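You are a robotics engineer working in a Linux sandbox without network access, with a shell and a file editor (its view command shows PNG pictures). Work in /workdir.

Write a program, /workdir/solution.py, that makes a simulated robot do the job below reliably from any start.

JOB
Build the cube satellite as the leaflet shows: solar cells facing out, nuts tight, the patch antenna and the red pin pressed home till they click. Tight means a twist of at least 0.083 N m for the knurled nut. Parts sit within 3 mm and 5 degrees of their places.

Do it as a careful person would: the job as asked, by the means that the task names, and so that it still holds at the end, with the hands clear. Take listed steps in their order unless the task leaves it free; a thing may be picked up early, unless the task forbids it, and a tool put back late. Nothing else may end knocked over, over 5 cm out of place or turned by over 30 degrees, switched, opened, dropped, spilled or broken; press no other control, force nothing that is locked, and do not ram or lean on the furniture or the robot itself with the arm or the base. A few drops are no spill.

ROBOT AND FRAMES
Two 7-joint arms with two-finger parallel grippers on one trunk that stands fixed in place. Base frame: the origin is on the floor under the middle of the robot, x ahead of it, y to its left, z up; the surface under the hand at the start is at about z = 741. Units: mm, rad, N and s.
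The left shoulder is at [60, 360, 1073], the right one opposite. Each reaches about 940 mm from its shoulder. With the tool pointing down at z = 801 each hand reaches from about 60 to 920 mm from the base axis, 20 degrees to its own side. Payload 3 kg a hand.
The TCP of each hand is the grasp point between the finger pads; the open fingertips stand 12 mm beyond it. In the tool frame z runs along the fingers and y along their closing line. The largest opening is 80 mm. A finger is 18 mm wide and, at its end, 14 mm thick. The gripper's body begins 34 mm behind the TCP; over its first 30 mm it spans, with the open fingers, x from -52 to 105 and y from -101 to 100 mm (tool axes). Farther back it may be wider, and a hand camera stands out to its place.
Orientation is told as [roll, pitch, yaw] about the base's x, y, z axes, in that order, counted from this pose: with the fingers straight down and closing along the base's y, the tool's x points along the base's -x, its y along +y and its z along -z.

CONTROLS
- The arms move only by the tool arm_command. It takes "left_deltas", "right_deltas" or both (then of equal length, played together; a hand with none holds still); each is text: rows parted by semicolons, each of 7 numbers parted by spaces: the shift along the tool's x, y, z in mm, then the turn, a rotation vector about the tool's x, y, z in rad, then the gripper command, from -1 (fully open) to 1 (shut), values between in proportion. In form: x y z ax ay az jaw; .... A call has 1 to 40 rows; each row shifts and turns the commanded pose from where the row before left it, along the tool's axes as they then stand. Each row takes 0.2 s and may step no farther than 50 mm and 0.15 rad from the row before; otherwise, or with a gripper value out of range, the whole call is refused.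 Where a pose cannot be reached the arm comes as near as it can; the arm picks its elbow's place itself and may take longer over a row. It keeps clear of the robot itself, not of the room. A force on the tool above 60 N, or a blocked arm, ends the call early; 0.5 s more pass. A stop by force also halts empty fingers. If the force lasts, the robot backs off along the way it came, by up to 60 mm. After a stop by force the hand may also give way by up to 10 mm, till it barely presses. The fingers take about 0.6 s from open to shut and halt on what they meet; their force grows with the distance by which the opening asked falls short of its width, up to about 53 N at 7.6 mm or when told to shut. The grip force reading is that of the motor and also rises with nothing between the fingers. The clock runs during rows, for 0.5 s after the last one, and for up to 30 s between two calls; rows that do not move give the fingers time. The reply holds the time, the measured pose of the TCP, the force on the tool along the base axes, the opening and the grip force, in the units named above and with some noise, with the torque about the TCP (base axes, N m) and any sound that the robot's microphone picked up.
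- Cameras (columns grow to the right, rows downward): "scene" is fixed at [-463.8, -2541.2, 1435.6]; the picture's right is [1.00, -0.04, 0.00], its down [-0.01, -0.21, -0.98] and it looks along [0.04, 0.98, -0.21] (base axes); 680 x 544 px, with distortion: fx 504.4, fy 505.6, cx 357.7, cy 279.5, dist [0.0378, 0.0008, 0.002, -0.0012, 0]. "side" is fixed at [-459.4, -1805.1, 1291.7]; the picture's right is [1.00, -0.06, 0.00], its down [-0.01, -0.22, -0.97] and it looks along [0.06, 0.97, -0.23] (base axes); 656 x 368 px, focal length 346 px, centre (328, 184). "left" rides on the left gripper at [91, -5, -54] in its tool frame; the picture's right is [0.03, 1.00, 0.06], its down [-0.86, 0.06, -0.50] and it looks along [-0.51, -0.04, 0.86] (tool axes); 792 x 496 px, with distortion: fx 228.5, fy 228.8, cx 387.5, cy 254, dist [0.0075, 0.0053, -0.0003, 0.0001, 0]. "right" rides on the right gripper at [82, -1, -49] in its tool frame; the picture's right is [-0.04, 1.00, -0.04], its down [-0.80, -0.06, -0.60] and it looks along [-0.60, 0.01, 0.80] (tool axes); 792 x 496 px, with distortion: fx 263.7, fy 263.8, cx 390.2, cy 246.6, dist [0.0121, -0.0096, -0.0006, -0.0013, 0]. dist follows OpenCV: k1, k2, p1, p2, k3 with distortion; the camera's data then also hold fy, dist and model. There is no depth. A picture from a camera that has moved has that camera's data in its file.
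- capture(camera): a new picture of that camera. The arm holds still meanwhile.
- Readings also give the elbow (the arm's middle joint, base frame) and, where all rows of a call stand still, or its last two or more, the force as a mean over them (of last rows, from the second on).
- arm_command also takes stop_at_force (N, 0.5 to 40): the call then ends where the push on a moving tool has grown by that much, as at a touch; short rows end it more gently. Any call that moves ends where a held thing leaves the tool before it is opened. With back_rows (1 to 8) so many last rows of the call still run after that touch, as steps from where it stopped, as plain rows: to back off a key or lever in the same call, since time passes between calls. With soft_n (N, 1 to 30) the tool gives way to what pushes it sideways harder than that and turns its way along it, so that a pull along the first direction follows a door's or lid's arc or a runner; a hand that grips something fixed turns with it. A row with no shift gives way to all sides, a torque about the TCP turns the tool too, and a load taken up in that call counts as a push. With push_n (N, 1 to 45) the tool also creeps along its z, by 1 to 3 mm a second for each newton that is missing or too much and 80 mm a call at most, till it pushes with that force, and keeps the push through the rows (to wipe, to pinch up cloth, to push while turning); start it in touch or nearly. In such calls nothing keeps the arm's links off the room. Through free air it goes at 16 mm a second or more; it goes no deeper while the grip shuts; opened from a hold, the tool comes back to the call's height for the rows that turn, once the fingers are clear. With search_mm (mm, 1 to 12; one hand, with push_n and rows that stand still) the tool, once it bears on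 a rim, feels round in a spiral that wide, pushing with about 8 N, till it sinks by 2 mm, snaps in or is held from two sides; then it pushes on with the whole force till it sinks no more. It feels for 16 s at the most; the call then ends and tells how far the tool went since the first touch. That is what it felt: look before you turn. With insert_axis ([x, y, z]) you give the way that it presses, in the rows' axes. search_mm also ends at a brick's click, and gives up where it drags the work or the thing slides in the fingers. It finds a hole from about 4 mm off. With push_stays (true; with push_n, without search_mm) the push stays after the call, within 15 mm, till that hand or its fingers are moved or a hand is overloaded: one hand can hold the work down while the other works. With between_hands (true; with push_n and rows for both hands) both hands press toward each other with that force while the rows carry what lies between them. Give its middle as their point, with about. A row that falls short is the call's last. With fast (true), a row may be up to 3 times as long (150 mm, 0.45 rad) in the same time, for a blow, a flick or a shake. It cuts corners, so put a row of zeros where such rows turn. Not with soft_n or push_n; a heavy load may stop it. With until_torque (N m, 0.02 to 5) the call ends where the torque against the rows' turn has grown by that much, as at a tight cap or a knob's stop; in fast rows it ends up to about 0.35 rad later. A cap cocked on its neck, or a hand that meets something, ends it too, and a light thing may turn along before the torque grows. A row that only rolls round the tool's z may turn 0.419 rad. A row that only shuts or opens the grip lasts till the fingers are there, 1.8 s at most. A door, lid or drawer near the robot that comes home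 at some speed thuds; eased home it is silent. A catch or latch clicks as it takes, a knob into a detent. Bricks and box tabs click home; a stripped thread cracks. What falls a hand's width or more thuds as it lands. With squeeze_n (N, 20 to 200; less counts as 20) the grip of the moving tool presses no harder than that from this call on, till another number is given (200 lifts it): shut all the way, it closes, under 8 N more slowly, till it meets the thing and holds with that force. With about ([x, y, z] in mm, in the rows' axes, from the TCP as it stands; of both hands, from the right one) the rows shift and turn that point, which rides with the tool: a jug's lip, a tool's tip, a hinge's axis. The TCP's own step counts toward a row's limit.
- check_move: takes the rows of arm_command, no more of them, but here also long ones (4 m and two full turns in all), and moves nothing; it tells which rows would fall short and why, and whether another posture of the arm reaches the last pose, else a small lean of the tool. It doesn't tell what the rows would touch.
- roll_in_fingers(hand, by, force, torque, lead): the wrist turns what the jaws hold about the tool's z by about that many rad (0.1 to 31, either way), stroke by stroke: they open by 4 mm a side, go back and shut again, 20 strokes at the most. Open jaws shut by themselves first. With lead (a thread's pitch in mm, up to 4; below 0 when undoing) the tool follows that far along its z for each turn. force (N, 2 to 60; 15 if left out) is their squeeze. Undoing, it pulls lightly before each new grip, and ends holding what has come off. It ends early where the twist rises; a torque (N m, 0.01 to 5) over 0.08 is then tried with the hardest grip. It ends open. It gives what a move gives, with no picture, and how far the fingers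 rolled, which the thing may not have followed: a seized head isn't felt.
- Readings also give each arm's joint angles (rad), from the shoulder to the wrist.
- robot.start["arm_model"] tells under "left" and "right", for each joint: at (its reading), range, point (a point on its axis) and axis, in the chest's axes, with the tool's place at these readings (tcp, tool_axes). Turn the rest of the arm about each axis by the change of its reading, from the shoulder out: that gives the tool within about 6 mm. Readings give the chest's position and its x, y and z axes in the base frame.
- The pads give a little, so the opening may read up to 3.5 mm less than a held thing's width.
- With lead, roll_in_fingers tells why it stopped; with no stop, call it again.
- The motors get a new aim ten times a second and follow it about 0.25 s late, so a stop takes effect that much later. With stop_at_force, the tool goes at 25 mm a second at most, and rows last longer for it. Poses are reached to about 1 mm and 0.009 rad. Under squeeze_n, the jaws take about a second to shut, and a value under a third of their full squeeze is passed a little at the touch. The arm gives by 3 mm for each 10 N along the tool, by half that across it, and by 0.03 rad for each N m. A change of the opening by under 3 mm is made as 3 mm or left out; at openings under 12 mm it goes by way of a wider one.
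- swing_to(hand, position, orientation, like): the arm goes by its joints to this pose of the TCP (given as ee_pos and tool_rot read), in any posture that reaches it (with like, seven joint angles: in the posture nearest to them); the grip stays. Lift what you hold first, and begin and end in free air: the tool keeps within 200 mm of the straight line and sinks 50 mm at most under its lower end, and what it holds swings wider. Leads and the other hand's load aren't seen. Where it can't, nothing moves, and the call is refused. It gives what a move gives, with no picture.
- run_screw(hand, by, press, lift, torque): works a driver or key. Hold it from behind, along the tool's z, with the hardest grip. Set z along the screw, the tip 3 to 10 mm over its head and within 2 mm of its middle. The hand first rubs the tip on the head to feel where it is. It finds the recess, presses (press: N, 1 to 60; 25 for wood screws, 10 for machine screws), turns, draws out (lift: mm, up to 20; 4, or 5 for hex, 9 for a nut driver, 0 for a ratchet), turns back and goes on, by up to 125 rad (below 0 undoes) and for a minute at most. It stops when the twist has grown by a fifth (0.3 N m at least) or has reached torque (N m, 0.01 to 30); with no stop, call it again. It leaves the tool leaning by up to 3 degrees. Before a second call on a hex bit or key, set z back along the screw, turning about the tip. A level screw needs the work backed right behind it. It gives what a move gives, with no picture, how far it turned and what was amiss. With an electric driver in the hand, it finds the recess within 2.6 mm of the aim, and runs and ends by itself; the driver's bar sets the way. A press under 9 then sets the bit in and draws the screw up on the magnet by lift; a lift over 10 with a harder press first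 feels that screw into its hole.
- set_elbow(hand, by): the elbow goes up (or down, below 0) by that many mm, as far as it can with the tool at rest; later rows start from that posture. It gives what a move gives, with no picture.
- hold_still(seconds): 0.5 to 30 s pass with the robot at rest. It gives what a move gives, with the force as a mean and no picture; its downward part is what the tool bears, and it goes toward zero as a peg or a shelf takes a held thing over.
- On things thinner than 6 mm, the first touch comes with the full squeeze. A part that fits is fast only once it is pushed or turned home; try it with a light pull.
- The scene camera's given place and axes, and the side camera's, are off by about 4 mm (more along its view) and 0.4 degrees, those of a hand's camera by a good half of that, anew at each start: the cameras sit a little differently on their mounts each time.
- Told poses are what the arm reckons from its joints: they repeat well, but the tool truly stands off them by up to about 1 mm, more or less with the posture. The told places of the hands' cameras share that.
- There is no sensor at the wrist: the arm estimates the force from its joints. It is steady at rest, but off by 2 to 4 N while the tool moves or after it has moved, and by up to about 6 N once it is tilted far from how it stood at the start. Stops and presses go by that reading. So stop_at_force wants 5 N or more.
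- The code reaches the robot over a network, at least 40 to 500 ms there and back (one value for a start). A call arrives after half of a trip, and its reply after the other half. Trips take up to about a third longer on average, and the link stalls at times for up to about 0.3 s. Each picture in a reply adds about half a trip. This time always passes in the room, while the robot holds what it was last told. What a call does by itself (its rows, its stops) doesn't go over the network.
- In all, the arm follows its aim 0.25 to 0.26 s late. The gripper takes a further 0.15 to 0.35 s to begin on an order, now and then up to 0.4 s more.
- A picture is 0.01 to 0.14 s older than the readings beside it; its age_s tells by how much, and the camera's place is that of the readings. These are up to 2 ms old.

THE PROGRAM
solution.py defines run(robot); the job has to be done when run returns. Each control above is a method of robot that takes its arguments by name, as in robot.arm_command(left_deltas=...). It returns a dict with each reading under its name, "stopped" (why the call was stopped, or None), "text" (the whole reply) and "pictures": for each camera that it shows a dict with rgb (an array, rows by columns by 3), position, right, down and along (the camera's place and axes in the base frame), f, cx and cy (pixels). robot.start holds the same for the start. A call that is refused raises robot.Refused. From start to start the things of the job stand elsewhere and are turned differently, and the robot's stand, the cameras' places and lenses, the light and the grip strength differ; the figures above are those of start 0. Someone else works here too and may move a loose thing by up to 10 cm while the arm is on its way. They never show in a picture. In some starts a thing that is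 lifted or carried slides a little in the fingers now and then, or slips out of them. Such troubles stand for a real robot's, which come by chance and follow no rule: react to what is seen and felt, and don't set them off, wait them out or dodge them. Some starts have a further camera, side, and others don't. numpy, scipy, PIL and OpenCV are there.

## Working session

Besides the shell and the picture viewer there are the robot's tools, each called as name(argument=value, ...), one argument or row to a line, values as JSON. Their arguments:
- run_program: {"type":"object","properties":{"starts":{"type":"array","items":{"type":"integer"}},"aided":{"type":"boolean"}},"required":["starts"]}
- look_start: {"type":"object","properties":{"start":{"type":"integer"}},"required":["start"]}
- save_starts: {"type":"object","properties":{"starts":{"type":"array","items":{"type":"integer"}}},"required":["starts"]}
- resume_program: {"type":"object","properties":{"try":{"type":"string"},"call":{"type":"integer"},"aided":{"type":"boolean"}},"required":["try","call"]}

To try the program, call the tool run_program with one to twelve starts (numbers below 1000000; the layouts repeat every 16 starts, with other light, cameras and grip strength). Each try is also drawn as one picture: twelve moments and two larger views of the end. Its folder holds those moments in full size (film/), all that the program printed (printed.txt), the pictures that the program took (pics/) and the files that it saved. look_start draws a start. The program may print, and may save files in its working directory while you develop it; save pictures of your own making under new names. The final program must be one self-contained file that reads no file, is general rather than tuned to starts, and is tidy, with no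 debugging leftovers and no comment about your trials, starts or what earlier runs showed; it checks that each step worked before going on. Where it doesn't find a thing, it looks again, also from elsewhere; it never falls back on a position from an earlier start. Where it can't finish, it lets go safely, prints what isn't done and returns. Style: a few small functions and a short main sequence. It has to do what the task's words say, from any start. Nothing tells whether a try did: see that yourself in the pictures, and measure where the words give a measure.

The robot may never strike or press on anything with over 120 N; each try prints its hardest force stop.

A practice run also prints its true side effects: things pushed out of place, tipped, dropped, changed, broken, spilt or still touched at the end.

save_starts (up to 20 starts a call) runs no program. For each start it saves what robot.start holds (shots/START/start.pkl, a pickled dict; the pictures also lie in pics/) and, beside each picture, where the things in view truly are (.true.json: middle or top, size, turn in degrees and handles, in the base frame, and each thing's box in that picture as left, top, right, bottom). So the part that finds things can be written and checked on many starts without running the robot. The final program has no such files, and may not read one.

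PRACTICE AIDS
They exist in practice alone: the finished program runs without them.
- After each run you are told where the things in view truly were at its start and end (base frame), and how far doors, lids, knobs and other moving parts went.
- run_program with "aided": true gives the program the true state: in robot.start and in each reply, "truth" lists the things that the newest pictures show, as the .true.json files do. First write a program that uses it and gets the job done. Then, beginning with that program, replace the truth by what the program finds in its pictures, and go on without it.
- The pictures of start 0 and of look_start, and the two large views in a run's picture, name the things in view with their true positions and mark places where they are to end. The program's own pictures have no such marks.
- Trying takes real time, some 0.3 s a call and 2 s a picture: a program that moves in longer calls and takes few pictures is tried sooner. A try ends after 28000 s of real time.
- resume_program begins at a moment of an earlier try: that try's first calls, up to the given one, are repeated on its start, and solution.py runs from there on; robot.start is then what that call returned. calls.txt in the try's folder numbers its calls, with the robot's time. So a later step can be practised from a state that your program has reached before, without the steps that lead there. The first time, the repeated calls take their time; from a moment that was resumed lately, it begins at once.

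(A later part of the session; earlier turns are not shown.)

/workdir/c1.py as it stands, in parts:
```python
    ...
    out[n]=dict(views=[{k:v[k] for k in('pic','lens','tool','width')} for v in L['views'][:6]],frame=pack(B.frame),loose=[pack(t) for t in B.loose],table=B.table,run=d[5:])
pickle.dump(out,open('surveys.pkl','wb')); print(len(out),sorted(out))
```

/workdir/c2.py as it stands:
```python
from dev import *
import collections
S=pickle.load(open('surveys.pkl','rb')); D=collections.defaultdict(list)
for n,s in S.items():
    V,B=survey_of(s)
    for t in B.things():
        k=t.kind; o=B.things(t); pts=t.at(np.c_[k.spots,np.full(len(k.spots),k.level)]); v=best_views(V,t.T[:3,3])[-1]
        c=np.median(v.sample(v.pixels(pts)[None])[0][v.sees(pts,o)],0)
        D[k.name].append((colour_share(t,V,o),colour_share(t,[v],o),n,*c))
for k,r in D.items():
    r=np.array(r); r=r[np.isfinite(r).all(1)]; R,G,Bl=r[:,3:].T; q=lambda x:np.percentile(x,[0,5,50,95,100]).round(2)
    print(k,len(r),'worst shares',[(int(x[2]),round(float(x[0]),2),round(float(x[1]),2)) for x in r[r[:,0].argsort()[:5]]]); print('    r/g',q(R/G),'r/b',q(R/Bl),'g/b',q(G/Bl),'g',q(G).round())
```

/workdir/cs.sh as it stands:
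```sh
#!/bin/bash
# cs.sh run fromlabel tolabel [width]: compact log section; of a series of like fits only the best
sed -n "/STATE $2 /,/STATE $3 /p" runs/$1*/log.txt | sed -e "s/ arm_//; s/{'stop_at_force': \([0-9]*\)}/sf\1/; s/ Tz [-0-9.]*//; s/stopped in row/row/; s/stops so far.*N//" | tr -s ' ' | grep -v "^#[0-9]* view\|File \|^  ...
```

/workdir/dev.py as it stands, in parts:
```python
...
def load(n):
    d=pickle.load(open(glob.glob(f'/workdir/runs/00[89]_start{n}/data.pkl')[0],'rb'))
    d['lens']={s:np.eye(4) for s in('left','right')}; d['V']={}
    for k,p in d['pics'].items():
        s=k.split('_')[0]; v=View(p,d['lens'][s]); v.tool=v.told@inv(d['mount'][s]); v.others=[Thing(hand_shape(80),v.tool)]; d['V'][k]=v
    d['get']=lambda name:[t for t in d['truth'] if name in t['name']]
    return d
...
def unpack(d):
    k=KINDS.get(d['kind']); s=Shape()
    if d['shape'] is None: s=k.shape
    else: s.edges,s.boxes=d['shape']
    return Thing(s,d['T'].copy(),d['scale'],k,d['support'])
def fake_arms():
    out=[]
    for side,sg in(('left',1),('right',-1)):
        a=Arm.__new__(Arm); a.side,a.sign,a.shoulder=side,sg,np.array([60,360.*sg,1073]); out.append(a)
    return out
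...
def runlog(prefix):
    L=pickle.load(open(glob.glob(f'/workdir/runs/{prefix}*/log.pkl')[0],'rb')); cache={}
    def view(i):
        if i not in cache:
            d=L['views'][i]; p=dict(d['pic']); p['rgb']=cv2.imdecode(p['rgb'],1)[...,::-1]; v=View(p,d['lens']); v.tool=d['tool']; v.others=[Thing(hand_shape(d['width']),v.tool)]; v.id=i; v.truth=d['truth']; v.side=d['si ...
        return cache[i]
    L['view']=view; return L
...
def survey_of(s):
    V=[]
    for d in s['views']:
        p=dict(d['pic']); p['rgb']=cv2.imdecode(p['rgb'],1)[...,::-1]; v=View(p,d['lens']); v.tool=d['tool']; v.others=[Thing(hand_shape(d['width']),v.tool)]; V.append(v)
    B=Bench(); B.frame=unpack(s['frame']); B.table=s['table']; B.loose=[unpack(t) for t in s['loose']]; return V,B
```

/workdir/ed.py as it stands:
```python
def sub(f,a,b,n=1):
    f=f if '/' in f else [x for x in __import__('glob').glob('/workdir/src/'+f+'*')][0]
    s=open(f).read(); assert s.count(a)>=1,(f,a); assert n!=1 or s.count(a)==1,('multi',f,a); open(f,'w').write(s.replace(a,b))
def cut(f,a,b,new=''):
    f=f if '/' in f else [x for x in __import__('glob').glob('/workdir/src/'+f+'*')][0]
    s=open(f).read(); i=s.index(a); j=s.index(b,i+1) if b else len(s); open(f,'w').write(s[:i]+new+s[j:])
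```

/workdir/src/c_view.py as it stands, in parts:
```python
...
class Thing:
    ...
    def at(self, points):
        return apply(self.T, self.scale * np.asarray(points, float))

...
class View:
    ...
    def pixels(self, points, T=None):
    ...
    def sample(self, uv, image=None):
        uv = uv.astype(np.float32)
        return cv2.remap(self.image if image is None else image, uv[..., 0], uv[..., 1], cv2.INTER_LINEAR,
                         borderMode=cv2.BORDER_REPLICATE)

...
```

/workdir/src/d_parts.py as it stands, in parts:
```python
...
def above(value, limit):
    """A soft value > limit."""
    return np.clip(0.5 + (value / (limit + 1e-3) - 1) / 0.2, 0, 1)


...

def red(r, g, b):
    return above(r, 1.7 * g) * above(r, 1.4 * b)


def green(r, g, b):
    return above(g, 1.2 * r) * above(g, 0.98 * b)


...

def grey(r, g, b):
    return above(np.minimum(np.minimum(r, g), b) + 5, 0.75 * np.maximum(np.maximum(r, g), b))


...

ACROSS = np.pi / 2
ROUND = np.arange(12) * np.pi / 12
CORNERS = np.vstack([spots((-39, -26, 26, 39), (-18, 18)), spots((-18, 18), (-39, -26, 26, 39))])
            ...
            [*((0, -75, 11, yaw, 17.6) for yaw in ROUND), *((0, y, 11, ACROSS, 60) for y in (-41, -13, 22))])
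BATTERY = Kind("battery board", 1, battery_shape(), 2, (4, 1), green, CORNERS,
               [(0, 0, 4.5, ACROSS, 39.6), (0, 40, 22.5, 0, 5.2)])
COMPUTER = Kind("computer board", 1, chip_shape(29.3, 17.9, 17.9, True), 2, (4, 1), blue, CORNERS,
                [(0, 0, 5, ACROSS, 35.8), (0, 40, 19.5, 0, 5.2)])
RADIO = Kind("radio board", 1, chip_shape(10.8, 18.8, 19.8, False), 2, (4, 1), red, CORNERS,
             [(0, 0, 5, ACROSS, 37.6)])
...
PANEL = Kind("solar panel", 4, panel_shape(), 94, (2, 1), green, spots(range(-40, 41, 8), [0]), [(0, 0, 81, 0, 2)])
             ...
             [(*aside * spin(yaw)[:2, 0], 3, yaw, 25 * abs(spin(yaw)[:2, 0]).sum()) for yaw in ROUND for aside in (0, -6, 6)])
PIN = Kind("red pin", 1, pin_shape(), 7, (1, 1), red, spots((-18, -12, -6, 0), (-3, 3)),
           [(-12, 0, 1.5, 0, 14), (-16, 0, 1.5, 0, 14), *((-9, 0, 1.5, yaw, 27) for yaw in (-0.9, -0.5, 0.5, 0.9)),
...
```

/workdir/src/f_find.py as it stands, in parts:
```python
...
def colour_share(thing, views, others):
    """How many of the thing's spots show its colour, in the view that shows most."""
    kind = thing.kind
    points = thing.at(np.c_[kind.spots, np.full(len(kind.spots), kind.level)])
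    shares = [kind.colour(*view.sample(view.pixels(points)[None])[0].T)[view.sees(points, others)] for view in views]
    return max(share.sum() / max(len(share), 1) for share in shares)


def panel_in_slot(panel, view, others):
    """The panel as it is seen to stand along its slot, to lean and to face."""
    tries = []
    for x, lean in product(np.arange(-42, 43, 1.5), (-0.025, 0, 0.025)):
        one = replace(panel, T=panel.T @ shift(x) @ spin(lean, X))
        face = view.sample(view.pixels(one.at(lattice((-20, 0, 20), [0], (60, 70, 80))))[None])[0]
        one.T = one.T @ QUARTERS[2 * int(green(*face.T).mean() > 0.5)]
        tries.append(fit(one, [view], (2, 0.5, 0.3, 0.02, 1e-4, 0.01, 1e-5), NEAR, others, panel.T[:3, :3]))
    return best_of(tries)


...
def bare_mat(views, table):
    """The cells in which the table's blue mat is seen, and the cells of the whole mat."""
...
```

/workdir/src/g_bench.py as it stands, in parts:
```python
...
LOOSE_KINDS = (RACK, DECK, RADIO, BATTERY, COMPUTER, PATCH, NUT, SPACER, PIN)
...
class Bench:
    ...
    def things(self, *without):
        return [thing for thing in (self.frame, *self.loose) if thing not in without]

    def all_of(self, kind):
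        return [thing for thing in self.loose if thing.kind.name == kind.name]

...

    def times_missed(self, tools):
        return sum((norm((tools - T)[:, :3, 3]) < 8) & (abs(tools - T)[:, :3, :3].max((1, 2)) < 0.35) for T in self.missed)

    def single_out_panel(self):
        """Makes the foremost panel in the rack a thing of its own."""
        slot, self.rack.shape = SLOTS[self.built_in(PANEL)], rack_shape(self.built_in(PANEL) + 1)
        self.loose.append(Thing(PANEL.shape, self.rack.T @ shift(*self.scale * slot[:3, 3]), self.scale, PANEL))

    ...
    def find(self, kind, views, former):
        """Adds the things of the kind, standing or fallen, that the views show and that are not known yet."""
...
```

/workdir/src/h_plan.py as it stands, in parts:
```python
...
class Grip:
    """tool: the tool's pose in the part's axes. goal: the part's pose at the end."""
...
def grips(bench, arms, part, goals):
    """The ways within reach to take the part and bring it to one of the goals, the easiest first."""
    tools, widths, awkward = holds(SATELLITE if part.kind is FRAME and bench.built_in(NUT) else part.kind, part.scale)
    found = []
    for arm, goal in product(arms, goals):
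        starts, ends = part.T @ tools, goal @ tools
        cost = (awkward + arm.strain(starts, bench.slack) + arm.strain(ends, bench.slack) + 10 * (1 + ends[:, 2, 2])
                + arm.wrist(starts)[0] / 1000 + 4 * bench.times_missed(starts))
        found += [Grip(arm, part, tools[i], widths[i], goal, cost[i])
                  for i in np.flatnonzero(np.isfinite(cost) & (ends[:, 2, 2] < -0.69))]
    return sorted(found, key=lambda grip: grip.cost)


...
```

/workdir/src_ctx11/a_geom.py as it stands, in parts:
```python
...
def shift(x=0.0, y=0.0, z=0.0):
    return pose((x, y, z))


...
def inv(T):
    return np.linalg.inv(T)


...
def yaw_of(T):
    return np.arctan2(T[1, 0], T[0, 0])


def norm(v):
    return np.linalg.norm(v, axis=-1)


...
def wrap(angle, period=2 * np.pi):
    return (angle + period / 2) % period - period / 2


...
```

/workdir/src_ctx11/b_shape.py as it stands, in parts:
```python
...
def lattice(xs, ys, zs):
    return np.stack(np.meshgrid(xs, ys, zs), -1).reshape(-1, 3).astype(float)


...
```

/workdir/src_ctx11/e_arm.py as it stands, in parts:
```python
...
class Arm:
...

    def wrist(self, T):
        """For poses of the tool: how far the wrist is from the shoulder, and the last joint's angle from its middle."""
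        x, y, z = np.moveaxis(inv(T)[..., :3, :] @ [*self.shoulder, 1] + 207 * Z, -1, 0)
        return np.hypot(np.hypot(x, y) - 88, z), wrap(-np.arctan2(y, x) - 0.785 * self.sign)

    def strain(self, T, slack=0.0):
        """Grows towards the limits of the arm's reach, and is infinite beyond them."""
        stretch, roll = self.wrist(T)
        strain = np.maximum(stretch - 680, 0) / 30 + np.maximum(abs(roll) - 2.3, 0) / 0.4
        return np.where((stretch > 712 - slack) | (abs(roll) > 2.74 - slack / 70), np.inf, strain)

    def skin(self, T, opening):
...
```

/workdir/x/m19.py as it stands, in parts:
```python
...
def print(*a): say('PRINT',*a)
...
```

```bash
cd /workdir; export OMP_NUM_THREADS=1; cat > c3.py <<'E'
from dev import *
R=[]
for d in sorted(glob.glob('runs/03[7-9]*')+glob.glob('runs/04[034]*')+glob.glob('runs/029*')):
    if not os.path.exists(d+'/log.pkl'): continue
    L=runlog(d[5:]); G={}
    for f in L['fits']:
        if f['who']=='next_panel': G.setdefault(f['views'][0],[]).append(f['thing'])
    for vi,fs in G.items():
        t=unpack(max(fs,key=lambda f:f['support'])); v=L['view'](vi)
        if t.support<.4: continue
        c=v.sample(v.pixels(t.at(lattice((-20,0,20),[0],(60,70,80))))[None])[0]; r,g,b=c.mean(0)
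        R.append((green(*c.T).mean(),g/max(r,b),r,g,b,int(d.split('start')[1]),t.support))
R=np.array(R); R=R[R[:,0].argsort()]; k=(R[:,0]<.5).sum(); print(len(R),k); print(R[k-5:k+5].round(2))
print(np.percentile(R[:k,1],[0,50,95,100]),np.percentile(R[k:,1],[0,5,50,100]) if k<len(R) else '')
E
python3 c3.py; ./cs.sh 044_start115 step15 zzz 210 | grep -v "w 79\.\|w 80\." | sed 's/ hand out of reach, approached as far as the arm can//' | head -48
```

```text
239 239
[[ 0.    0.95 55.42 59.03 62.32 76.    0.74]
 [ 0.    0.86 56.53 61.66 71.67 63.    0.67]
 [ 0.    0.93 53.42 56.99 61.15 76.    0.76]
 [ 0.    0.93 51.26 54.88 58.7  76.    0.74]
 [ 0.    0.93 57.68 61.75 66.21 65.    0.78]]
[0.71  0.831 0.916 0.953] 
=== STATE step15 call 309 t 723.1 630.6 real 1076
#312 r [638.1 -44.1 808.8] F [ 0.2 1.7 -0.8] w 55.9 0.1 q0.7,0.2 
 fit 1051 follow red pin [67] sup 0.66 at [630.97 -38.82 747.45] 143.3 moved [ 0.04 -0.45 -0.08] [-0. 0. 1.47]
#314 r [637.3 -43.4 787.6] F [ 0.3 1.7 -0.1] w 33.8 0.1 q0.8,0.2 
#315 r sf10 [637.9 -43.9 763. ] F [ 0.6 1.6 -0.3] w 33.8 0.1 q0.8,0.2 
#316 r {'squeeze_n': 200} [637.9 -43.9 763. ] F [ 0.4 1.2 -0.1] w 12.2 37.1 q0.8,0.2 
#317 r [614.5 -36.6 782.4] F [-0.6 1.3 -0.3] w 12.2 37.3 q0.7,-0.3 
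#318 r sf10 [614.8 -36.8 763.9] F [-1. 1.2 2. ] w 12.2 37.1 q0.8,-0.3 
#319 r [614.8 -36.8 762.6] F [-2. 1.1 0.5] w 34.2 0.1 q0.8,-0.3 
#320 r [614.9 -36.7 813.8] F [-0.2 2. -0.7] w 34.2 0.1 q0.7,-0.4 
 fit 1053 follow red pin [68] sup 0.17 at [614.94 -29.54 747.58] 48.0 moved [-2.77 4.26 -0.06] [-0. -0. -3.85]
PRINT Trouble: the red pin is not where it was expected
#335 r [607.4 -39.4 809.4] F [-3.2 -0.4 -1.3] w 43.7 0.2 q0.9,-0.8 
 fit 1054 follow red pin [73] sup 0.53 at [617.67 -35.38 747.46] 19.1 moved [-0.07 0.42 -0.01] [0. 0. 0.54]
#337 r [607.9 -38.4 788.9] F [-0.8 0.6 -2.8] w 21.7 0.1 q0.8,-0.5 
#338 r [606. -38.8 788.9] F [-0.2 1.8 -2.6] w 21.7 0.1 q0.8,-0.5 
#339 r sf10 [606.2 -38.8 787.2] F [-1.1 0.7 -0.7] w 21.7 0.0 q0.8,-0.4 right: row 1 (row 1: joint 6 at its end (1 is at the shoulder); short by 23.0 mm and 0.
#340 r {'squeeze_n': 200} [606.1 -38.7 787.2] F [-1. 0.9 -0.7] w 0.0 29.2 q0.8,-0.4 
#341 r [606.1 -38.7 787.2] F [-1. 0.7 -0.9] w 20.9 0.0 q0.8,-0.4 
#342 r [606.2 -38.8 837. ] F [-1.2 0.7 -1.3] w 20.9 0.1 q0.7,-0.5 
PRINT Trouble: the red pin is not in the fingers
#356 r [606.3 -39.7 809.4] F [-2.2 0.9 -2.3] w 42.9 0.0 q0.9,-0.7 
 fit 1057 follow red pin [78] sup 0.54 at [617.84 -34.94 747.62] 19.4 moved [-0.03 0.06 0.01] [ 0. 0. -0.47]
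#358 r [607.2 -39. 788.3] F [-1.8 2. -1.8] w 20.9 0.0 q0.9,-0.5 
#359 r sf10 [607.1 -38.8 783.2] F [ 0.7 2.4 -1.2] w 20.9 0.0 q0.9,-0.5 right: row 1 (row 1: joint 6 at its end (1 is at the shoulder); short by 20.0 mm and 0.
#360 r {'squeeze_n': 200} [607.1 -38.9 783.2] F [ 0.7 2.4 -1.2] w 0.0 29.5 q0.9,-0.5 
#361 r [607.1 -38.9 783.2] F [ 0.7 2.6 -1.3] w 20.9 0.0 q0.9,-0.5 
#362 r [607.4 -38.3 833.4] F [-1.8 2.5 -1.5] w 20.9 0.1 q0.7,-0.5 
PRINT Trouble: the red pin is not in the fingers
#376 r [608.4 -40.4 809. ] F [-0.1 1.5 -1. ] w 44.1 0.1 q0.9,-0.7 
 fit 1059 follow red pin [83] sup 0.50 at [618.01 -35.17 747.54] 19.5 moved [0.43 1.1 0. ] [-0. 0. -0.21]
#378 r [607.5 -39.1 789.2] F [ 0.1 1.6 -0.3] w 22.0 0.0 q0.9,-0.5 
#379 r sf10 [607.6 -38.1 785.4] F [ 0. 1.3 -2. ] w 22.0 0.0 q0.9,-0.5 right: row 1 (row 1: joint 6 at its end (1 is at the shoulder); short by 22.0 mm and 0.0
#380 r {'squeeze_n': 200} [607.6 -38.1 785.5] F [-0.2 1.3 -2. ] w 0.0 28.3 q0.9,-0.5 
#381 r [607.7 -38.1 785.5] F [-0.3 1.2 -2.2] w 20.9 0.2 q0.9,-0.5 
#382 r [608. -38.8 835.4] F [ 0.3 2. -0.5] w 20.9 0.0 q0.7,-0.5 
PRINT Trouble: the red pin is not in the fingers
#396 r [606.7 -39.3 808.5] F [-1.1 2.1 -1.1] w 42.9 0.1 q0.9,-0.7 
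 fit 1061 follow red pin [88] sup 0.48 at [617.37 -35.06 747.42] 22.5 moved [-0.08 0.03 -0.02] [-0. 0. 1.93]
#398 r [606.9 -39.5 797.9] F [-0.4 0.9 -3.2] w 20.9 0.1 q0.8,-0.4 right: row 1 (row 1: joint 6 at its end (1 is at the shoulder); short by 9.0 mm and 0.017 ra
#399 r [607.1 -38.6 796. ] F [ 0.4 1.4 -0.6] w 20.9 0.1 q0.8,-0.4 right: row 1 (row 1: joint 6 at its end (1 is at the shoulder); short by 7.0 mm and 0.017 ra
#400 r [607.3 -38.6 795.1] F [-1.2 0.1 -0.4] w 20.9 0.0 q0.8,-0.4 right: row 1 (row 1: joint 6 at its end (1 is at the shoulder); short by 7.0 mm and 0.017 ra
#401 r [607.6 -39.4 793.8] F [ 0. 1.8 -1.1] w 20.9 0.1 q0.8,-0.4 right: row 1 (row 1: joint 6 at its end (1 is at the shoulder); short by 6.0 mm and 0.017 rad
PRINT Trouble: the arm did not get to its goal
#402 r [ 606.4 -37.7 1000.4] F [-1.2 1.2 -1.5] w 20.9 0.1 q0.3,-0.7 
#403 r [ 419.1 -479.6 1079.9] F [ 1. 2.1 -1. ] w 20.9 0.0 q0.8,-2.3 
#404 r swin {'position': [420.0, -480.0, 1080.0], 'orientation': [0.0, -2.220446049250313e-16, 0.0], 'like': [0.253, -0.124, 0.098, 2.234, 0.012, 1.028, 0.346]} [ 419.9 -479.7 1079.7] F [ 0.9 1. -0.7] w 20.9 0.
#410 r [ 708.8 -332.4 995.6] F [0.4 1.6 0.6] w 20.9 0.1 q0.6,-0.2 
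```

```bash
cd /workdir; export OMP_NUM_THREADS=1; grep -h -o "joint [0-9] at its end\|out of reach, approached as far as the arm can: row [0-9]* (row [0-9]*: [a-z' ]*" runs/03[5-9]*/log.txt runs/04*/log.txt | sed 's/.*row [0-9]*: //' | sort | uniq -c; grep -c "out of reach" runs/03[7-9]*/log.txt runs/04*/log.txt | grep -v ":0" | sed 's/runs.//; s/.log.txt//' | tr '\n' ' '; grep -l "joint 6 at" runs/0*/log.txt | tr '\n' ' '; cat > q6.py <<'E'
from dev import *
m=pickle.load(open('shots/0/start.pkl','rb'))['arm_model']; print(m['right']['range'])
A={a.side:a for a in fake_arms()}
def bend(a,T):
    x,y,z=inv(T)[:3]@[*a.shoulder,1]+207*Z; rho=np.hypot(x,y)-88
    return np.arctan2(z,rho)-np.arccos(min(np.hypot(rho,z)/720,1))
R=[]
for d in sorted(glob.glob('runs/029*')+glob.glob('runs/03*')+glob.glob('runs/04[034]*')):
    if not os.path.exists(d+'/log.pkl'): continue
    L=pickle.load(open(d+'/log.pkl','rb')); lines={int(l.split()[0][1:]):l for l in open(d+'/log.txt') if l[0]=='#'}
    for v in L['views']:
        b=bend(A[v['side']],shift(z=-45)@v['tool'])
        if b<-1.55: R.append((round(b,2),d[5:],v['call'],v['tool'][:3,3].round(),any('joint 6' in lines.get(v['call']+k,'') for k in range(1,5))))
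for r in sorted(R,key=lambda r:r[0])[:40]: print(*r)
E
python3 q6.py; grep -B6 "PRINT.*did not get" runs/044_start124/log.txt | tr -s ' '| cut -c1-260
```

```text
     39 joint 
      1 the arm is stretched
      2 the arm would meet the other arm
038_start58:6 039_start80:3 040_start82:11 043_start108:1 044_start115:15 044_start124:6 runs/040_start82/log.txt runs/044_start115/log.txt [[-2.86234, 2.86234], [-1.72788, 1.72788], [-2.86234, 2.86234], [0.10472, 3.03687], [-2.86234, 2.86234], [-0.57596, 3.12414], [-3.64774, 2.07694]]
-2.31 037_start57 146 [ 600. -279.  804.] False
-2.28 040_start84 98 [398. 170. 951.] False
-2.2 044_start124 278 [414. 180. 971.] False
-2.18 029_start39 391 [ 544. -147.  800.] False
-2.18 044_start124 422 [414. 181. 972.] False
-2.17 038_start58 403 [424. 125. 951.] False
-2.17 038_start60 252 [417. 194. 979.] False
-2.16 038_start58 224 [422. 125. 951.] False
-2.16 039_start71 86 [ 669. -309.  813.] False
-2.16 039_start72 196 [442. 174. 964.] False
-2.15 039_start74 333 [ 658. -479.  794.] False
-2.15 043_start102 95 [ 676. -373.  816.] False
-2.14 037_start58 322 [432. 124. 951.] False
-2.14 043_start102 104 [ 676. -374.  821.] False
-2.14 044_start115 224 [429. 157. 967.] False
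-2.13 030_start51 253 [432. 160. 972.] False
-2.13 039_start79 238 [427. 158. 969.] False
-2.13 044_start99 332 [670. 281. 812.] False
-2.12 030_start51 204 [434. 159. 971.] False
-2.12 044_start109 262 [458. 129. 951.] False
-2.11 039_start77 270 [442. 126. 959.] False
-2.11 044_start109 212 [459. 128. 951.] False
-2.11 044_start109 255 [459. 129. 952.] False
-2.1 039_start74 219 [428. 135. 969.] False
-2.1 039_start77 470 [442. 125. 961.] False
-2.1 040_start83 518 [608. -43. 808.] False
-2.08 038_start58 396 [ 656. -477.  795.] False
-2.08 038_start64 239 [419.  88. 970.] False
-2.08 044_start115 415 [607. -40. 810.] True
-2.08 044_start115 433 [608. -39. 809.] True
-2.08 044_start115 455 [609. -40. 809.] True
-2.07 038_start61 234 [449. 106. 961.] False
-2.07 038_start61 250 [449. 105. 961.] False
-2.07 039_start76 268 [412. 176. 995.] False
-2.07 039_start76 275 [411. 176. 995.] False
-2.07 044_start115 397 [607. -39. 808.] True
-2.06 038_start66 95 [460. 113. 960.] False
-2.06 038_start66 206 [459. 113. 961.] False
-2.06 038_start66 222 [460. 113. 961.] False
-2.06 039_start73 296 [433.  60. 956.] False
#115 r arm_ {'squeeze_n': 200} [ 619.8 -180.4 759.7] F [0.4 0.9 0.8] Tz -0.06 w 5.2 34.7 q-1.0,-2.3 
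#116 r arm_ [632.2 41.8 920.1] F [ 0. -1.3 -0.3] Tz 0.04 w 5.2 35.4 q-1.4,-1.6 right hand out of reach, approached as far as the arm can: row 17 (row 17: joint 1 at its end (1 is at the shoulder); short by 16.0 mm and 0.105 rad)
#117 r arm_ [632. 41.8 920.3] F [-0.2 -1.1 -0.3] Tz 0.05 w 5.2 35.0 q-1.4,-1.6 right hand out of reach, approached as far as the arm can: row 1 (row 1: joint 1 at its end (1 is at the shoulder); short by 21.0 mm and 0.122 rad)
#118 r arm_ [632. 41.8 920.4] F [-0.2 -1.1 -0.3] Tz 0.06 w 5.2 35.1 q-1.4,-1.6 right hand out of reach, approached as far as the arm can: row 1 (row 1: joint 1 at its end (1 is at the shoulder); short by 21.0 mm and 0.122 rad)
#119 r arm_ [632. 41.8 920.4] F [-0.1 -1.1 -0.3] Tz 0.06 w 5.2 34.7 q-1.4,-1.6 right hand out of reach, approached as far as the arm can: row 1 (row 1: joint 1 at its end (1 is at the shoulder); short by 21.0 mm and 0.122 rad)
#120 r arm_ [632. 41.8 920.3] F [-0.2 -1.2 -0.2] Tz 0.06 w 5.2 34.5 q-1.4,-1.6 right hand out of reach, approached as far as the arm can: row 1 (row 1: joint 1 at its end (1 is at the shoulder); short by 21.0 mm and 0.122 rad)
PRINT Trouble: the arm did not get to its goal
```

```bash
cd /workdir; export OMP_NUM_THREADS=1; python3 - <<'E'
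from ed import *
cut('e_',"    def wrist(self, T):","        strain = np.maximum",'''    def wrist(self, T):
        """For poses of the tool: the wrist's distance from the shoulder, its roll from the middle and its bend."""
        x, y, z = np.moveaxis(inv(T)[..., :3, :] @ [*self.shoulder, 1] + 207 * Z, -1, 0)
        stretch = np.hypot(np.hypot(x, y) - 88, z)
        bend = np.arctan2(z, np.hypot(x, y) - 88) + np.arcsin(np.minimum(stretch / 720, 1))
        return stretch, wrap(-np.arctan2(y, x) - 0.785 * self.sign), bend

    def strain(self, T, slack=0.0):
        """Grows towards the limits of the arm's reach, and is infinite beyond them."""
        stretch, roll, _ = self.wrist(T)
''')
sub('h_',"""        found += [Grip(arm, part, tools[i], widths[i], goal, cost[i])
                  for i in np.flatnonzero(np.isfinite(cost) & (ends[:, 2, 2] < -0.69))]
""","""        bendable = np.minimum(arm.wrist(starts)[2], arm.wrist(ends)[2]) > bench.slack / 100 - 0.4
        found += [Grip(arm, part, tools[i], widths[i], goal, cost[i])
                  for i in np.flatnonzero(np.isfinite(cost) & bendable & (ends[:, 2, 2] < -0.69))]
""")
sub('h_',"4 * bench.times_missed(starts)","bench.distrust(starts)")
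cut('g_',"    def times_missed","    def single_out_panel",'''    def distrust(self, tools):
        """The cost of gripping again where that has failed: small after once, infinite after twice."""
        times = sum((norm((tools - T)[:, :3, 3]) < 8) & (abs(tools - T)[:, :3, :3].max((1, 2)) < 0.35) for T in self.missed)
        return np.where(times < 2, 4 * times, np.inf)

''')
cut('d_',"def red(r, g, b):","def grey",'''def tinted(channel, lead):
    """The test for colours in which this channel is that many times as strong as each of the others."""
    return lambda *rgb: above(rgb[channel], lead * np.maximum(rgb[channel - 1], rgb[channel - 2]))


''')
sub('d_',"ACROSS = np.pi / 2\n","RED, GREEN, BLUE = range(3)\nACROSS = np.pi / 2\n")
sub('d_',"(4, 1), green, CORNERS","(4, 1), tinted(GREEN, 1.0), CORNERS")
sub('d_',"(4, 1), blue, CORNERS","(4, 1), tinted(BLUE, 1.04), CORNERS")
sub('d_',"(4, 1), red, CORNERS","(4, 1), tinted(RED, 1.2), CORNERS")
sub('d_',"(1, 1), red, spots","(1, 1), tinted(RED, 1.6), spots")
sub('f_',"int(green(*face.T).mean() > 0.5)","int(tinted(GREEN, 1.08)(*face.T).mean() > 0.5)")
E
cat > c4.py <<'E'
from dev import *
S=pickle.load(open('surveys.pkl','rb'))
def one(n):
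    cv2.setNumThreads(1); V,B=survey_of(S[n]); old=B.loose; B.loose=[]; B.bare,B.mat=bare_mat(V,B.table); out=[]
    for k in LOOSE_KINDS[:5]: B.find(k,V,[])
    for t in B.loose[2:]:
        o=[o for o in old if o.kind is t.kind]
        if not o or norm((o[0].T-t.T)[:3,3])>2 or abs(yaw_of(inv(t.T)@o[0].T))>.05: out.append('DIFF '+t.kind.name)
    if len(B.loose)<5: out.append('MISSING')
    own=[colour_share(t,V,B.things(t)) for t in B.loose[2:]]
    # what is taken for a board if it is absent and the others are not known yet
    wrong=[]
    for t in B.loose[2:]:
        C=replace(B,loose=[*B.loose[:2],replace(t,kind=PANEL)]); C.find(t.kind,V,[])
        if C.all_of(t.kind): wrong.append((t.kind.name,round(float(C.loose[-1].support),2),round(float(colour_share(C.loose[-1],V,[])),2)))
    cross=max(colour_share(replace(t,kind=k),V,B.things(t)) for t in B.loose[2:] for k in LOOSE_KINDS[2:5] if k is not t.kind)
    return n,out,min(own),cross,wrong
from multiprocessing import Pool
R=Pool(2).map(one,sorted(S),1)
for r in R:
    if r[1] or r[4]: print(r[0],r[1],r[4])
print('own',np.sort([r[2] for r in R])[:6],'cross',np.sort([r[3] for r in R])[[0,20,38,-10,-3,-2,-1]])
E
time python3 c4.py
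```

```text
Traceback (most recent call last):
  File "/workdir/c4.py", line 1, in <module>
    from dev import *
  File "/workdir/dev.py", line 2, in <module>
    for _f in sorted(glob.glob('/workdir/src/*.py')): exec(compile(open(_f).read(),_f,'exec'))
                                                      ~~~~^^^^^^^^^^^^^^^^^^^^^^^^^^^^^^^^^^^^
  File "/workdir/src/d_parts.py", line 185, in <module>
    PANEL = Kind("solar panel", 4, panel_shape(), 94, (2, 1), green, spots(range(-40, 41, 8), [0]), [(0, 0, 81, 0, 2)])
                                                              ^^^^^
NameError: name 'green' is not defined. Did you mean: 'grey'?

real	0m0.265s
user	0m0.239s
sys	0m0.024s
```

```bash
cd /workdir && cat src/d_parts.py && grep -n "green\|GREEN\|RED\b\|BLUE\|tinted" src/*.py c3.py c4.py c2.py
```

```text
# ---------------------------------------------------------------- the kit at its nominal size, each part as it lies

RODS = np.array([(-33, 30), (33, 34), (-33, -30), (33, -26)], float)
ROD_TIP, RAIL_TOP = 128.0, 120.7
SLOTS = [shift(0, y, 4.6) for y in (-31, 4, 39, 73)]
QUARTERS = [spin(k * np.pi / 2) for k in range(4)]


def on_side(height, middle=0.0):
    """Tips an upright part over, so that its axis lies along x at that height."""
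    return shift(z=height) @ spin(np.pi / 2, Y) @ shift(z=-middle)


def frame_shape():
    frame = Shape(3).box((-64.4, 64.4), (-64.4, 64.4), (0, 6.8)).rect((-50, 50), (-50, 50), 16.1)
    frame.solid((-50, 50), (-50, 50), (6.8, 16.1)).join(Shape(1.5).box((-23.7, 23.7), (37.3, 42.2), (16.1, 20.3), True))
    rail = Shape(1).solid((42, 50), (42, 50), (16.1, RAIL_TOP - 8))
    for span in (41.4, 44.6), (44.6, 49.8):
        rail.rect(span, span, RAIL_TOP).solid(span, span, (16.1, RAIL_TOP))
    for quarter, (x, y) in zip(QUARTERS, RODS):
        frame.join(rail, quarter).join(Shape(1.5).drum(x, y, 4.25, (16.1, 20.3), True))
        frame.barrel(x, y, 1.8, (20.3, ROD_TIP - 3)).solid((x - 1, x + 1), (y - 1, y + 1), (ROD_TIP - 3, ROD_TIP))
    return frame


def plate_shape(half, notch, zs, plain):
    side = Shape(2).solid((0, half), (-notch, notch), zs)
    for z, seen in zip(zs, (1, -plain)):
        side.line((half, -notch, z), (half, notch, z), seen * X)
        for sign in (-1, 1):
            side.line((notch, sign * notch, z), (half, sign * notch, z), seen * sign * Y)
    plate = Shape(1.2)
    for quarter in QUARTERS:
        plate.join(side, quarter)
    return plate


def board_shape(header):
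    board = plate_shape(44, 40, (0, 1.8), True).join(Shape(2).box((-23.9, 23.9), (37.3, 42.5), (1.8, header), True))
    for x, y in RODS:
        board.ring(x, y, 2, 4.65).ring(x, y, 2, 2.25)
    return board


def battery_shape():
    cells = Shape(2).barrel(-9.5, 12.3, 9.4, (-30, 30)).barrel(9.5, 12.3, 9.4, (-30, 30))
    holder = Shape(2).rect((-19.8, 19.8), (-30.9, 30.9), 1.8, 1).solid((-19.8, 19.8), (-30.9, 30.9), (1.8, 11))
    return board_shape(29.3).join(cells, spin(np.pi / 2, X)).join(holder)


def chip_shape(header, x, y, plain):
    return board_shape(header).join(Shape(2).box((-x, x), (-y, y), (1.8, 15.5), plain))


def deck_shape():
    deck = plate_shape(50, 40.9, (26.9, 30.4), False).join(Shape(2).drum(0, 0, 21.2, (30.4, 41.6)))
    deck.rect((-2.85, 2.85), (-2.85, 2.85), 48.9).solid((-2.85, 2.85), (-2.85, 2.85), (41.6, 48.9))
    deck.drum(0, -36, 5.9, (30.4, 35.9)).ring(0, -36, 35.9, 3.7)
    for x, y in RODS:
        deck.ring(x, y, 30.4, 2.2).solid((x - 4, x + 4), (y - 4, y + 4), (0, 27))
    return deck


def spacer_shape():
    spacer = Shape(1.5).solid((-3, 3), (-26, 26), (0, 23.6))
    for side in (-1, 1):
        spacer.ring(0, 30 * side, 27.6, 5).ring(0, 30 * side, 27, 2.35).line((3 * side, -24, 23.6), (3 * side, 24, 23.6))
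        spacer.solid((-4, 4), (26 * side, 34 * side), (0, 27))
    return spacer


def lying_spacer_shape():
    upright = Shape(1.5).solid((-3, 3), (-26, 26), (4, 23.6))
    for y, z in (-30, 4), (30, 23.6):
        upright.barrel(0, y, 4.9, (0, 27.6)).ring(0, y, 0, 4.9).ring(0, y, 27.6, 4.9).line((-3, -25, z), (-3, 25, z))
    return Shape().join(upright, on_side(5, 13.8))


def panel_shape():
    flat = Shape(2).solid((-43, 43), (0.9, 92.8), (-1, 1)).line((-27, 87.3, 1), (27, 87.3, 1), Z)
    for side, y in (-1, 1), (1, 92.7):
        flat.line((35.7 * side, 15, 1), (35.7 * side, 79, 1), Z).line((35.7 * side, 79, 1), (27.4 * side, 87.3, 1), Z)
        for radius in (-1, 1):
            flat.line((42.9 * side, 2, 0), (42.9 * side, 92, 0), radius=radius).line((-42, y, 0), (42, y, 0), radius=radius)
    return Shape().join(flat, spin(np.pi / 2, X))


def rack_shape(emptied):
    rack = Shape(3).box((-49.8, 49.8), (-90, 90), (0, 4.3), True).solid((-30, 30), (-50, 90), (4.3, 24.3))
    for slot in SLOTS[:emptied]:
        rack.join(Shape(6).line((-30, -0.5, 19.7), (30, -0.5, 19.7)).line((-30, 2.5, 19.7), (30, 2.5, 19.7)), slot)
    for slot in SLOTS[emptied:]:
        rack.join(Shape().solid((-46, 46), (-4, 4), (0, 94)), slot)
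    return rack.join(Shape(1.5).ring(0, -74.6, 24.3, 8.9).ring(0, -74.6, 24.3, 2.7).solid((-6, 6), (-81, -68), (0, 24)))


def nut_shape():
    shank = Shape(2).ring(0, 0, 0, 4.8, 1).barrel(0, 0, 4.8, (0, 7.3))
    return Shape(1).ring(0, 0, 16.8, 7.5).ring(0, 0, 16.8, 2.2).solid((-6, 6), (-6, 6), (7.3, 16.8)).join(shank)


def upturned_nut_shape():
    return Shape(1).drum(0, 0, 7.6, (0, 9.5)).ring(0, 0, 16.8, 4.8).ring(0, 0, 16.8, 2.4).barrel(0, 0, 4.8, (9.5, 16.8))


def lying_nut_shape():
    upright = Shape(1).ring(0, 0, 0, 4.8).barrel(0, 0, 4.8, (0, 7.3)).drum(0, 0, 7.8, (7.3, 16.8))
    return Shape().join(upright, on_side(7.7, 9))


def patch_shape():
    return Shape(1.5).box((-12.5, 12.5), (-12.5, 12.5), (0, 11.8))


def pin_shape():
    upright = Shape(1).barrel(0, 0, 2.2, (5, 20)).barrel(0, 0, 7, (-20.5, 2.5))
    return Shape().join(upright.ring(0, 0, -21.3, 6.5).ring(0, 0, 3.9, 6.5), on_side(7))


def above(value, limit):
    """A soft value > limit."""
    return np.clip(0.5 + (value / (limit + 1e-3) - 1) / 0.2, 0, 1)


def gold(r, g, b):
    return above(r, 1.35 * b) * above(g, 1.2 * b) * above(g, 0.55 * r)


def tinted(channel, lead):
    """The test for colours in which this channel is that many times as strong as each of the others."""
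    return lambda *rgb: above(rgb[channel], lead * np.maximum(rgb[channel - 1], rgb[channel - 2]))


def grey(r, g, b):
    return above(np.minimum(np.minimum(r, g), b) + 5, 0.75 * np.maximum(np.maximum(r, g), b))


def white(r, g, b):
    return grey(r, g, b) * above(g, 85)


def spots(xs, ys):
    return np.array([(x, y) for x in xs for y in ys], float)


@dataclass(eq=False)
class Kind:
    """level: height of the outline to look for. turns: how often in a turn that outline repeats, and the part itself.

    spots: places at that level which have the colour. grips: (x, y, height of the fingertips, yaw, width).
    fall: for a part that has fallen over, its usual axes in those in which it lies.
    """
    name: str
    count: int
    shape: Shape
    level: float
    turns: tuple
    colour: callable
    spots: np.ndarray
    grips: list
    fall: np.ndarray = field(default_factory=pose)


RED, GREEN, BLUE = range(3)
ACROSS = np.pi / 2
ROUND = np.arange(12) * np.pi / 12
CORNERS = np.vstack([spots((-39, -26, 26, 39), (-18, 18)), spots((-18, 18), (-39, -26, 26, 39))])
FRAME = Kind("frame", 1, frame_shape(), 11, (4, 1), grey, 1.46 * CORNERS,
             [(x, y, tips, yaw, width) for tips in (98, 111)
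              for x, y, yaw, width in ((-29, 0, 0, 64), (29, 4, 0, 64), (0, -24, 1.63, 70), (0, 28, 1.63, 70))])
RACK = Kind("rack", 1, rack_shape(0), 3, (1, 1), white, spots((-44, -22, 22, 44), (-84, -72)),
            [*((0, -75, 11, yaw, 17.6) for yaw in ROUND), *((0, y, 11, ACROSS, 60) for y in (-41, -13, 22))])
BATTERY = Kind("battery board", 1, battery_shape(), 2, (4, 1), tinted(GREEN, 1.0), CORNERS,
               [(0, 0, 4.5, ACROSS, 39.6), (0, 40, 22.5, 0, 5.2)])
COMPUTER = Kind("computer board", 1, chip_shape(29.3, 17.9, 17.9, True), 2, (4, 1), tinted(BLUE, 1.04), CORNERS,
                [(0, 0, 5, ACROSS, 35.8), (0, 40, 19.5, 0, 5.2)])
RADIO = Kind("radio board", 1, chip_shape(10.8, 18.8, 19.8, False), 2, (4, 1), tinted(RED, 1.2), CORNERS,
             [(0, 0, 5, ACROSS, 37.6)])
DECK = Kind("antenna deck", 1, deck_shape(), 30, (4, 1), gold, CORNERS, [(0, 0, 33, yaw, 42.4) for yaw in ROUND[3:10]])
SATELLITE = replace(FRAME, grips=[(0, 0, 116.6, yaw, 42.4) for yaw in ROUND[5:8]])
SPACER = Kind("spacer bar", 4, spacer_shape(), 25, (2, 2), grey, spots([0], range(-20, 21, 5)),
              [(0, 0, 10, ACROSS, 6), (3, 0, 10, 0, 70), (-3, 0, 10, 0, 70)])
PANEL = Kind("solar panel", 4, panel_shape(), 94, (2, 1), green, spots(range(-40, 41, 8), [0]), [(0, 0, 81, 0, 2)])
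NUT = Kind("knurled nut", 4, nut_shape(), 17, (36, 36), gold, spots((-3, 3), (-3, 3)), [(0, 0, 10.5, yaw, 16) for yaw in ROUND])
PATCH = Kind("patch antenna", 1, patch_shape(), 12, (4, 4), white, spots((-9, 0, 9), (-9, 0, 9)),
             [(*aside * spin(yaw)[:2, 0], 3, yaw, 25 * abs(spin(yaw)[:2, 0]).sum()) for yaw in ROUND for aside in (0, -6, 6)])
PIN = Kind("red pin", 1, pin_shape(), 7, (1, 1), tinted(RED, 1.6), spots((-18, -12, -6, 0), (-3, 3)),
           [(-12, 0, 1.5, 0, 14), (-16, 0, 1.5, 0, 14), *((-9, 0, 1.5, yaw, 27) for yaw in (-0.9, -0.5, 0.5, 0.9)),
            *((0, y, 1.5, yaw, 44) for yaw in ROUND[5:8] for y in (-4, 0, 4))])
UPTURNED_NUT = Kind(NUT.name, 4, upturned_nut_shape(), 13, (36, 36), gold, spots((-4, 4), (-4, 4)),
                    [(0, 0, 1.5, yaw, 16) for yaw in ROUND[::3]], pose(16.8 * Z, np.pi * Y))
LYING_NUT = Kind(NUT.name, 4, lying_nut_shape(), 8, (10, 1), gold, spots((-3, 3), (-2, 2)),
                 [(9, 0, 1.5, 0, 16), *((1, 0, 1.5, yaw, 22) for yaw in ROUND[3::3])], on_side(7.7, 9))
LYING_SPACER = Kind(SPACER.name, 4, lying_spacer_shape(), 7, (2, 2), grey, spots((-5, 5), (-18, 0, 18)),
                    [(10, 0, 1, 0, 70), (0, 0, 1, ACROSS, 20)], on_side(5, 13.8))
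FALLEN = UPTURNED_NUT, LYING_NUT, LYING_SPACER
src/d_parts.py:131:def tinted(channel, lead):
src/d_parts.py:166:RED, GREEN, BLUE = range(3)
src/d_parts.py:175:BATTERY = Kind("battery board", 1, battery_shape(), 2, (4, 1), tinted(GREEN, 1.0), CORNERS,
src/d_parts.py:177:COMPUTER = Kind("computer board", 1, chip_shape(29.3, 17.9, 17.9, True), 2, (4, 1), tinted(BLUE, 1.04), CORNERS,
src/d_parts.py:179:RADIO = Kind("radio board", 1, chip_shape(10.8, 18.8, 19.8, False), 2, (4, 1), tinted(RED, 1.2), CORNERS,
src/d_parts.py:185:PANEL = Kind("solar panel", 4, panel_shape(), 94, (2, 1), green, spots(range(-40, 41, 8), [0]), [(0, 0, 81, 0, 2)])
src/d_parts.py:189:PIN = Kind("red pin", 1, pin_shape(), 7, (1, 1), tinted(RED, 1.6), spots((-18, -12, -6, 0), (-3, 3)),
src/f_find.py:87:        one.T = one.T @ QUARTERS[2 * int(tinted(GREEN, 1.08)(*face.T).mean() > 0.5)]
c3.py:12:        R.append((green(*c.T).mean(),g/max(r,b),r,g,b,int(d.split('start')[1]),t.support))
```

```bash
cd /workdir && export OMP_NUM_THREADS=1 && sed -i 's/panel_shape(), 94, (2, 1), green, spots/panel_shape(), 94, (2, 1), tinted(GREEN, 1.08), spots/' src/d_parts.py && sed -i 's/int(tinted(GREEN, 1.08)(\*face.T)/int(PANEL.colour(*face.T)/' src/f_find.py && python3 mk.py x/m19.py && cat c4.py && time python3 c4.py 2>&1 | tail -40
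```

```text
from dev import *
S=pickle.load(open('surveys.pkl','rb'))
def one(n):
    cv2.setNumThreads(1); V,B=survey_of(S[n]); old=B.loose; B.loose=[]; B.bare,B.mat=bare_mat(V,B.table); out=[]
    for k in LOOSE_KINDS[:5]: B.find(k,V,[])
    for t in B.loose[2:]:
        o=[o for o in old if o.kind is t.kind]
        if not o or norm((o[0].T-t.T)[:3,3])>2 or abs(yaw_of(inv(t.T)@o[0].T))>.05: out.append('DIFF '+t.kind.name)
    if len(B.loose)<5: out.append('MISSING')
    own=[colour_share(t,V,B.things(t)) for t in B.loose[2:]]
    # what is taken for a board if it is absent and the others are not known yet
    wrong=[]
    for t in B.loose[2:]:
        C=replace(B,loose=[*B.loose[:2],replace(t,kind=PANEL)]); C.find(t.kind,V,[])
        if C.all_of(t.kind): wrong.append((t.kind.name,round(float(C.loose[-1].support),2),round(float(colour_share(C.loose[-1],V,[])),2)))
    cross=max(colour_share(replace(t,kind=k),V,B.things(t)) for t in B.loose[2:] for k in LOOSE_KINDS[2:5] if k is not t.kind)
    return n,out,min(own),cross,wrong
from multiprocessing import Pool
R=Pool(2).map(one,sorted(S),1)
for r in R:
    if r[1] or r[4]: print(r[0],r[1],r[4])
print('own',np.sort([r[2] for r in R])[:6],'cross',np.sort([r[3] for r in R])[[0,20,38,-10,-3,-2,-1]])
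Still running in the background as job /tmp/bash_jobs.1000/b3365d3fb161 (pid 14414).
```

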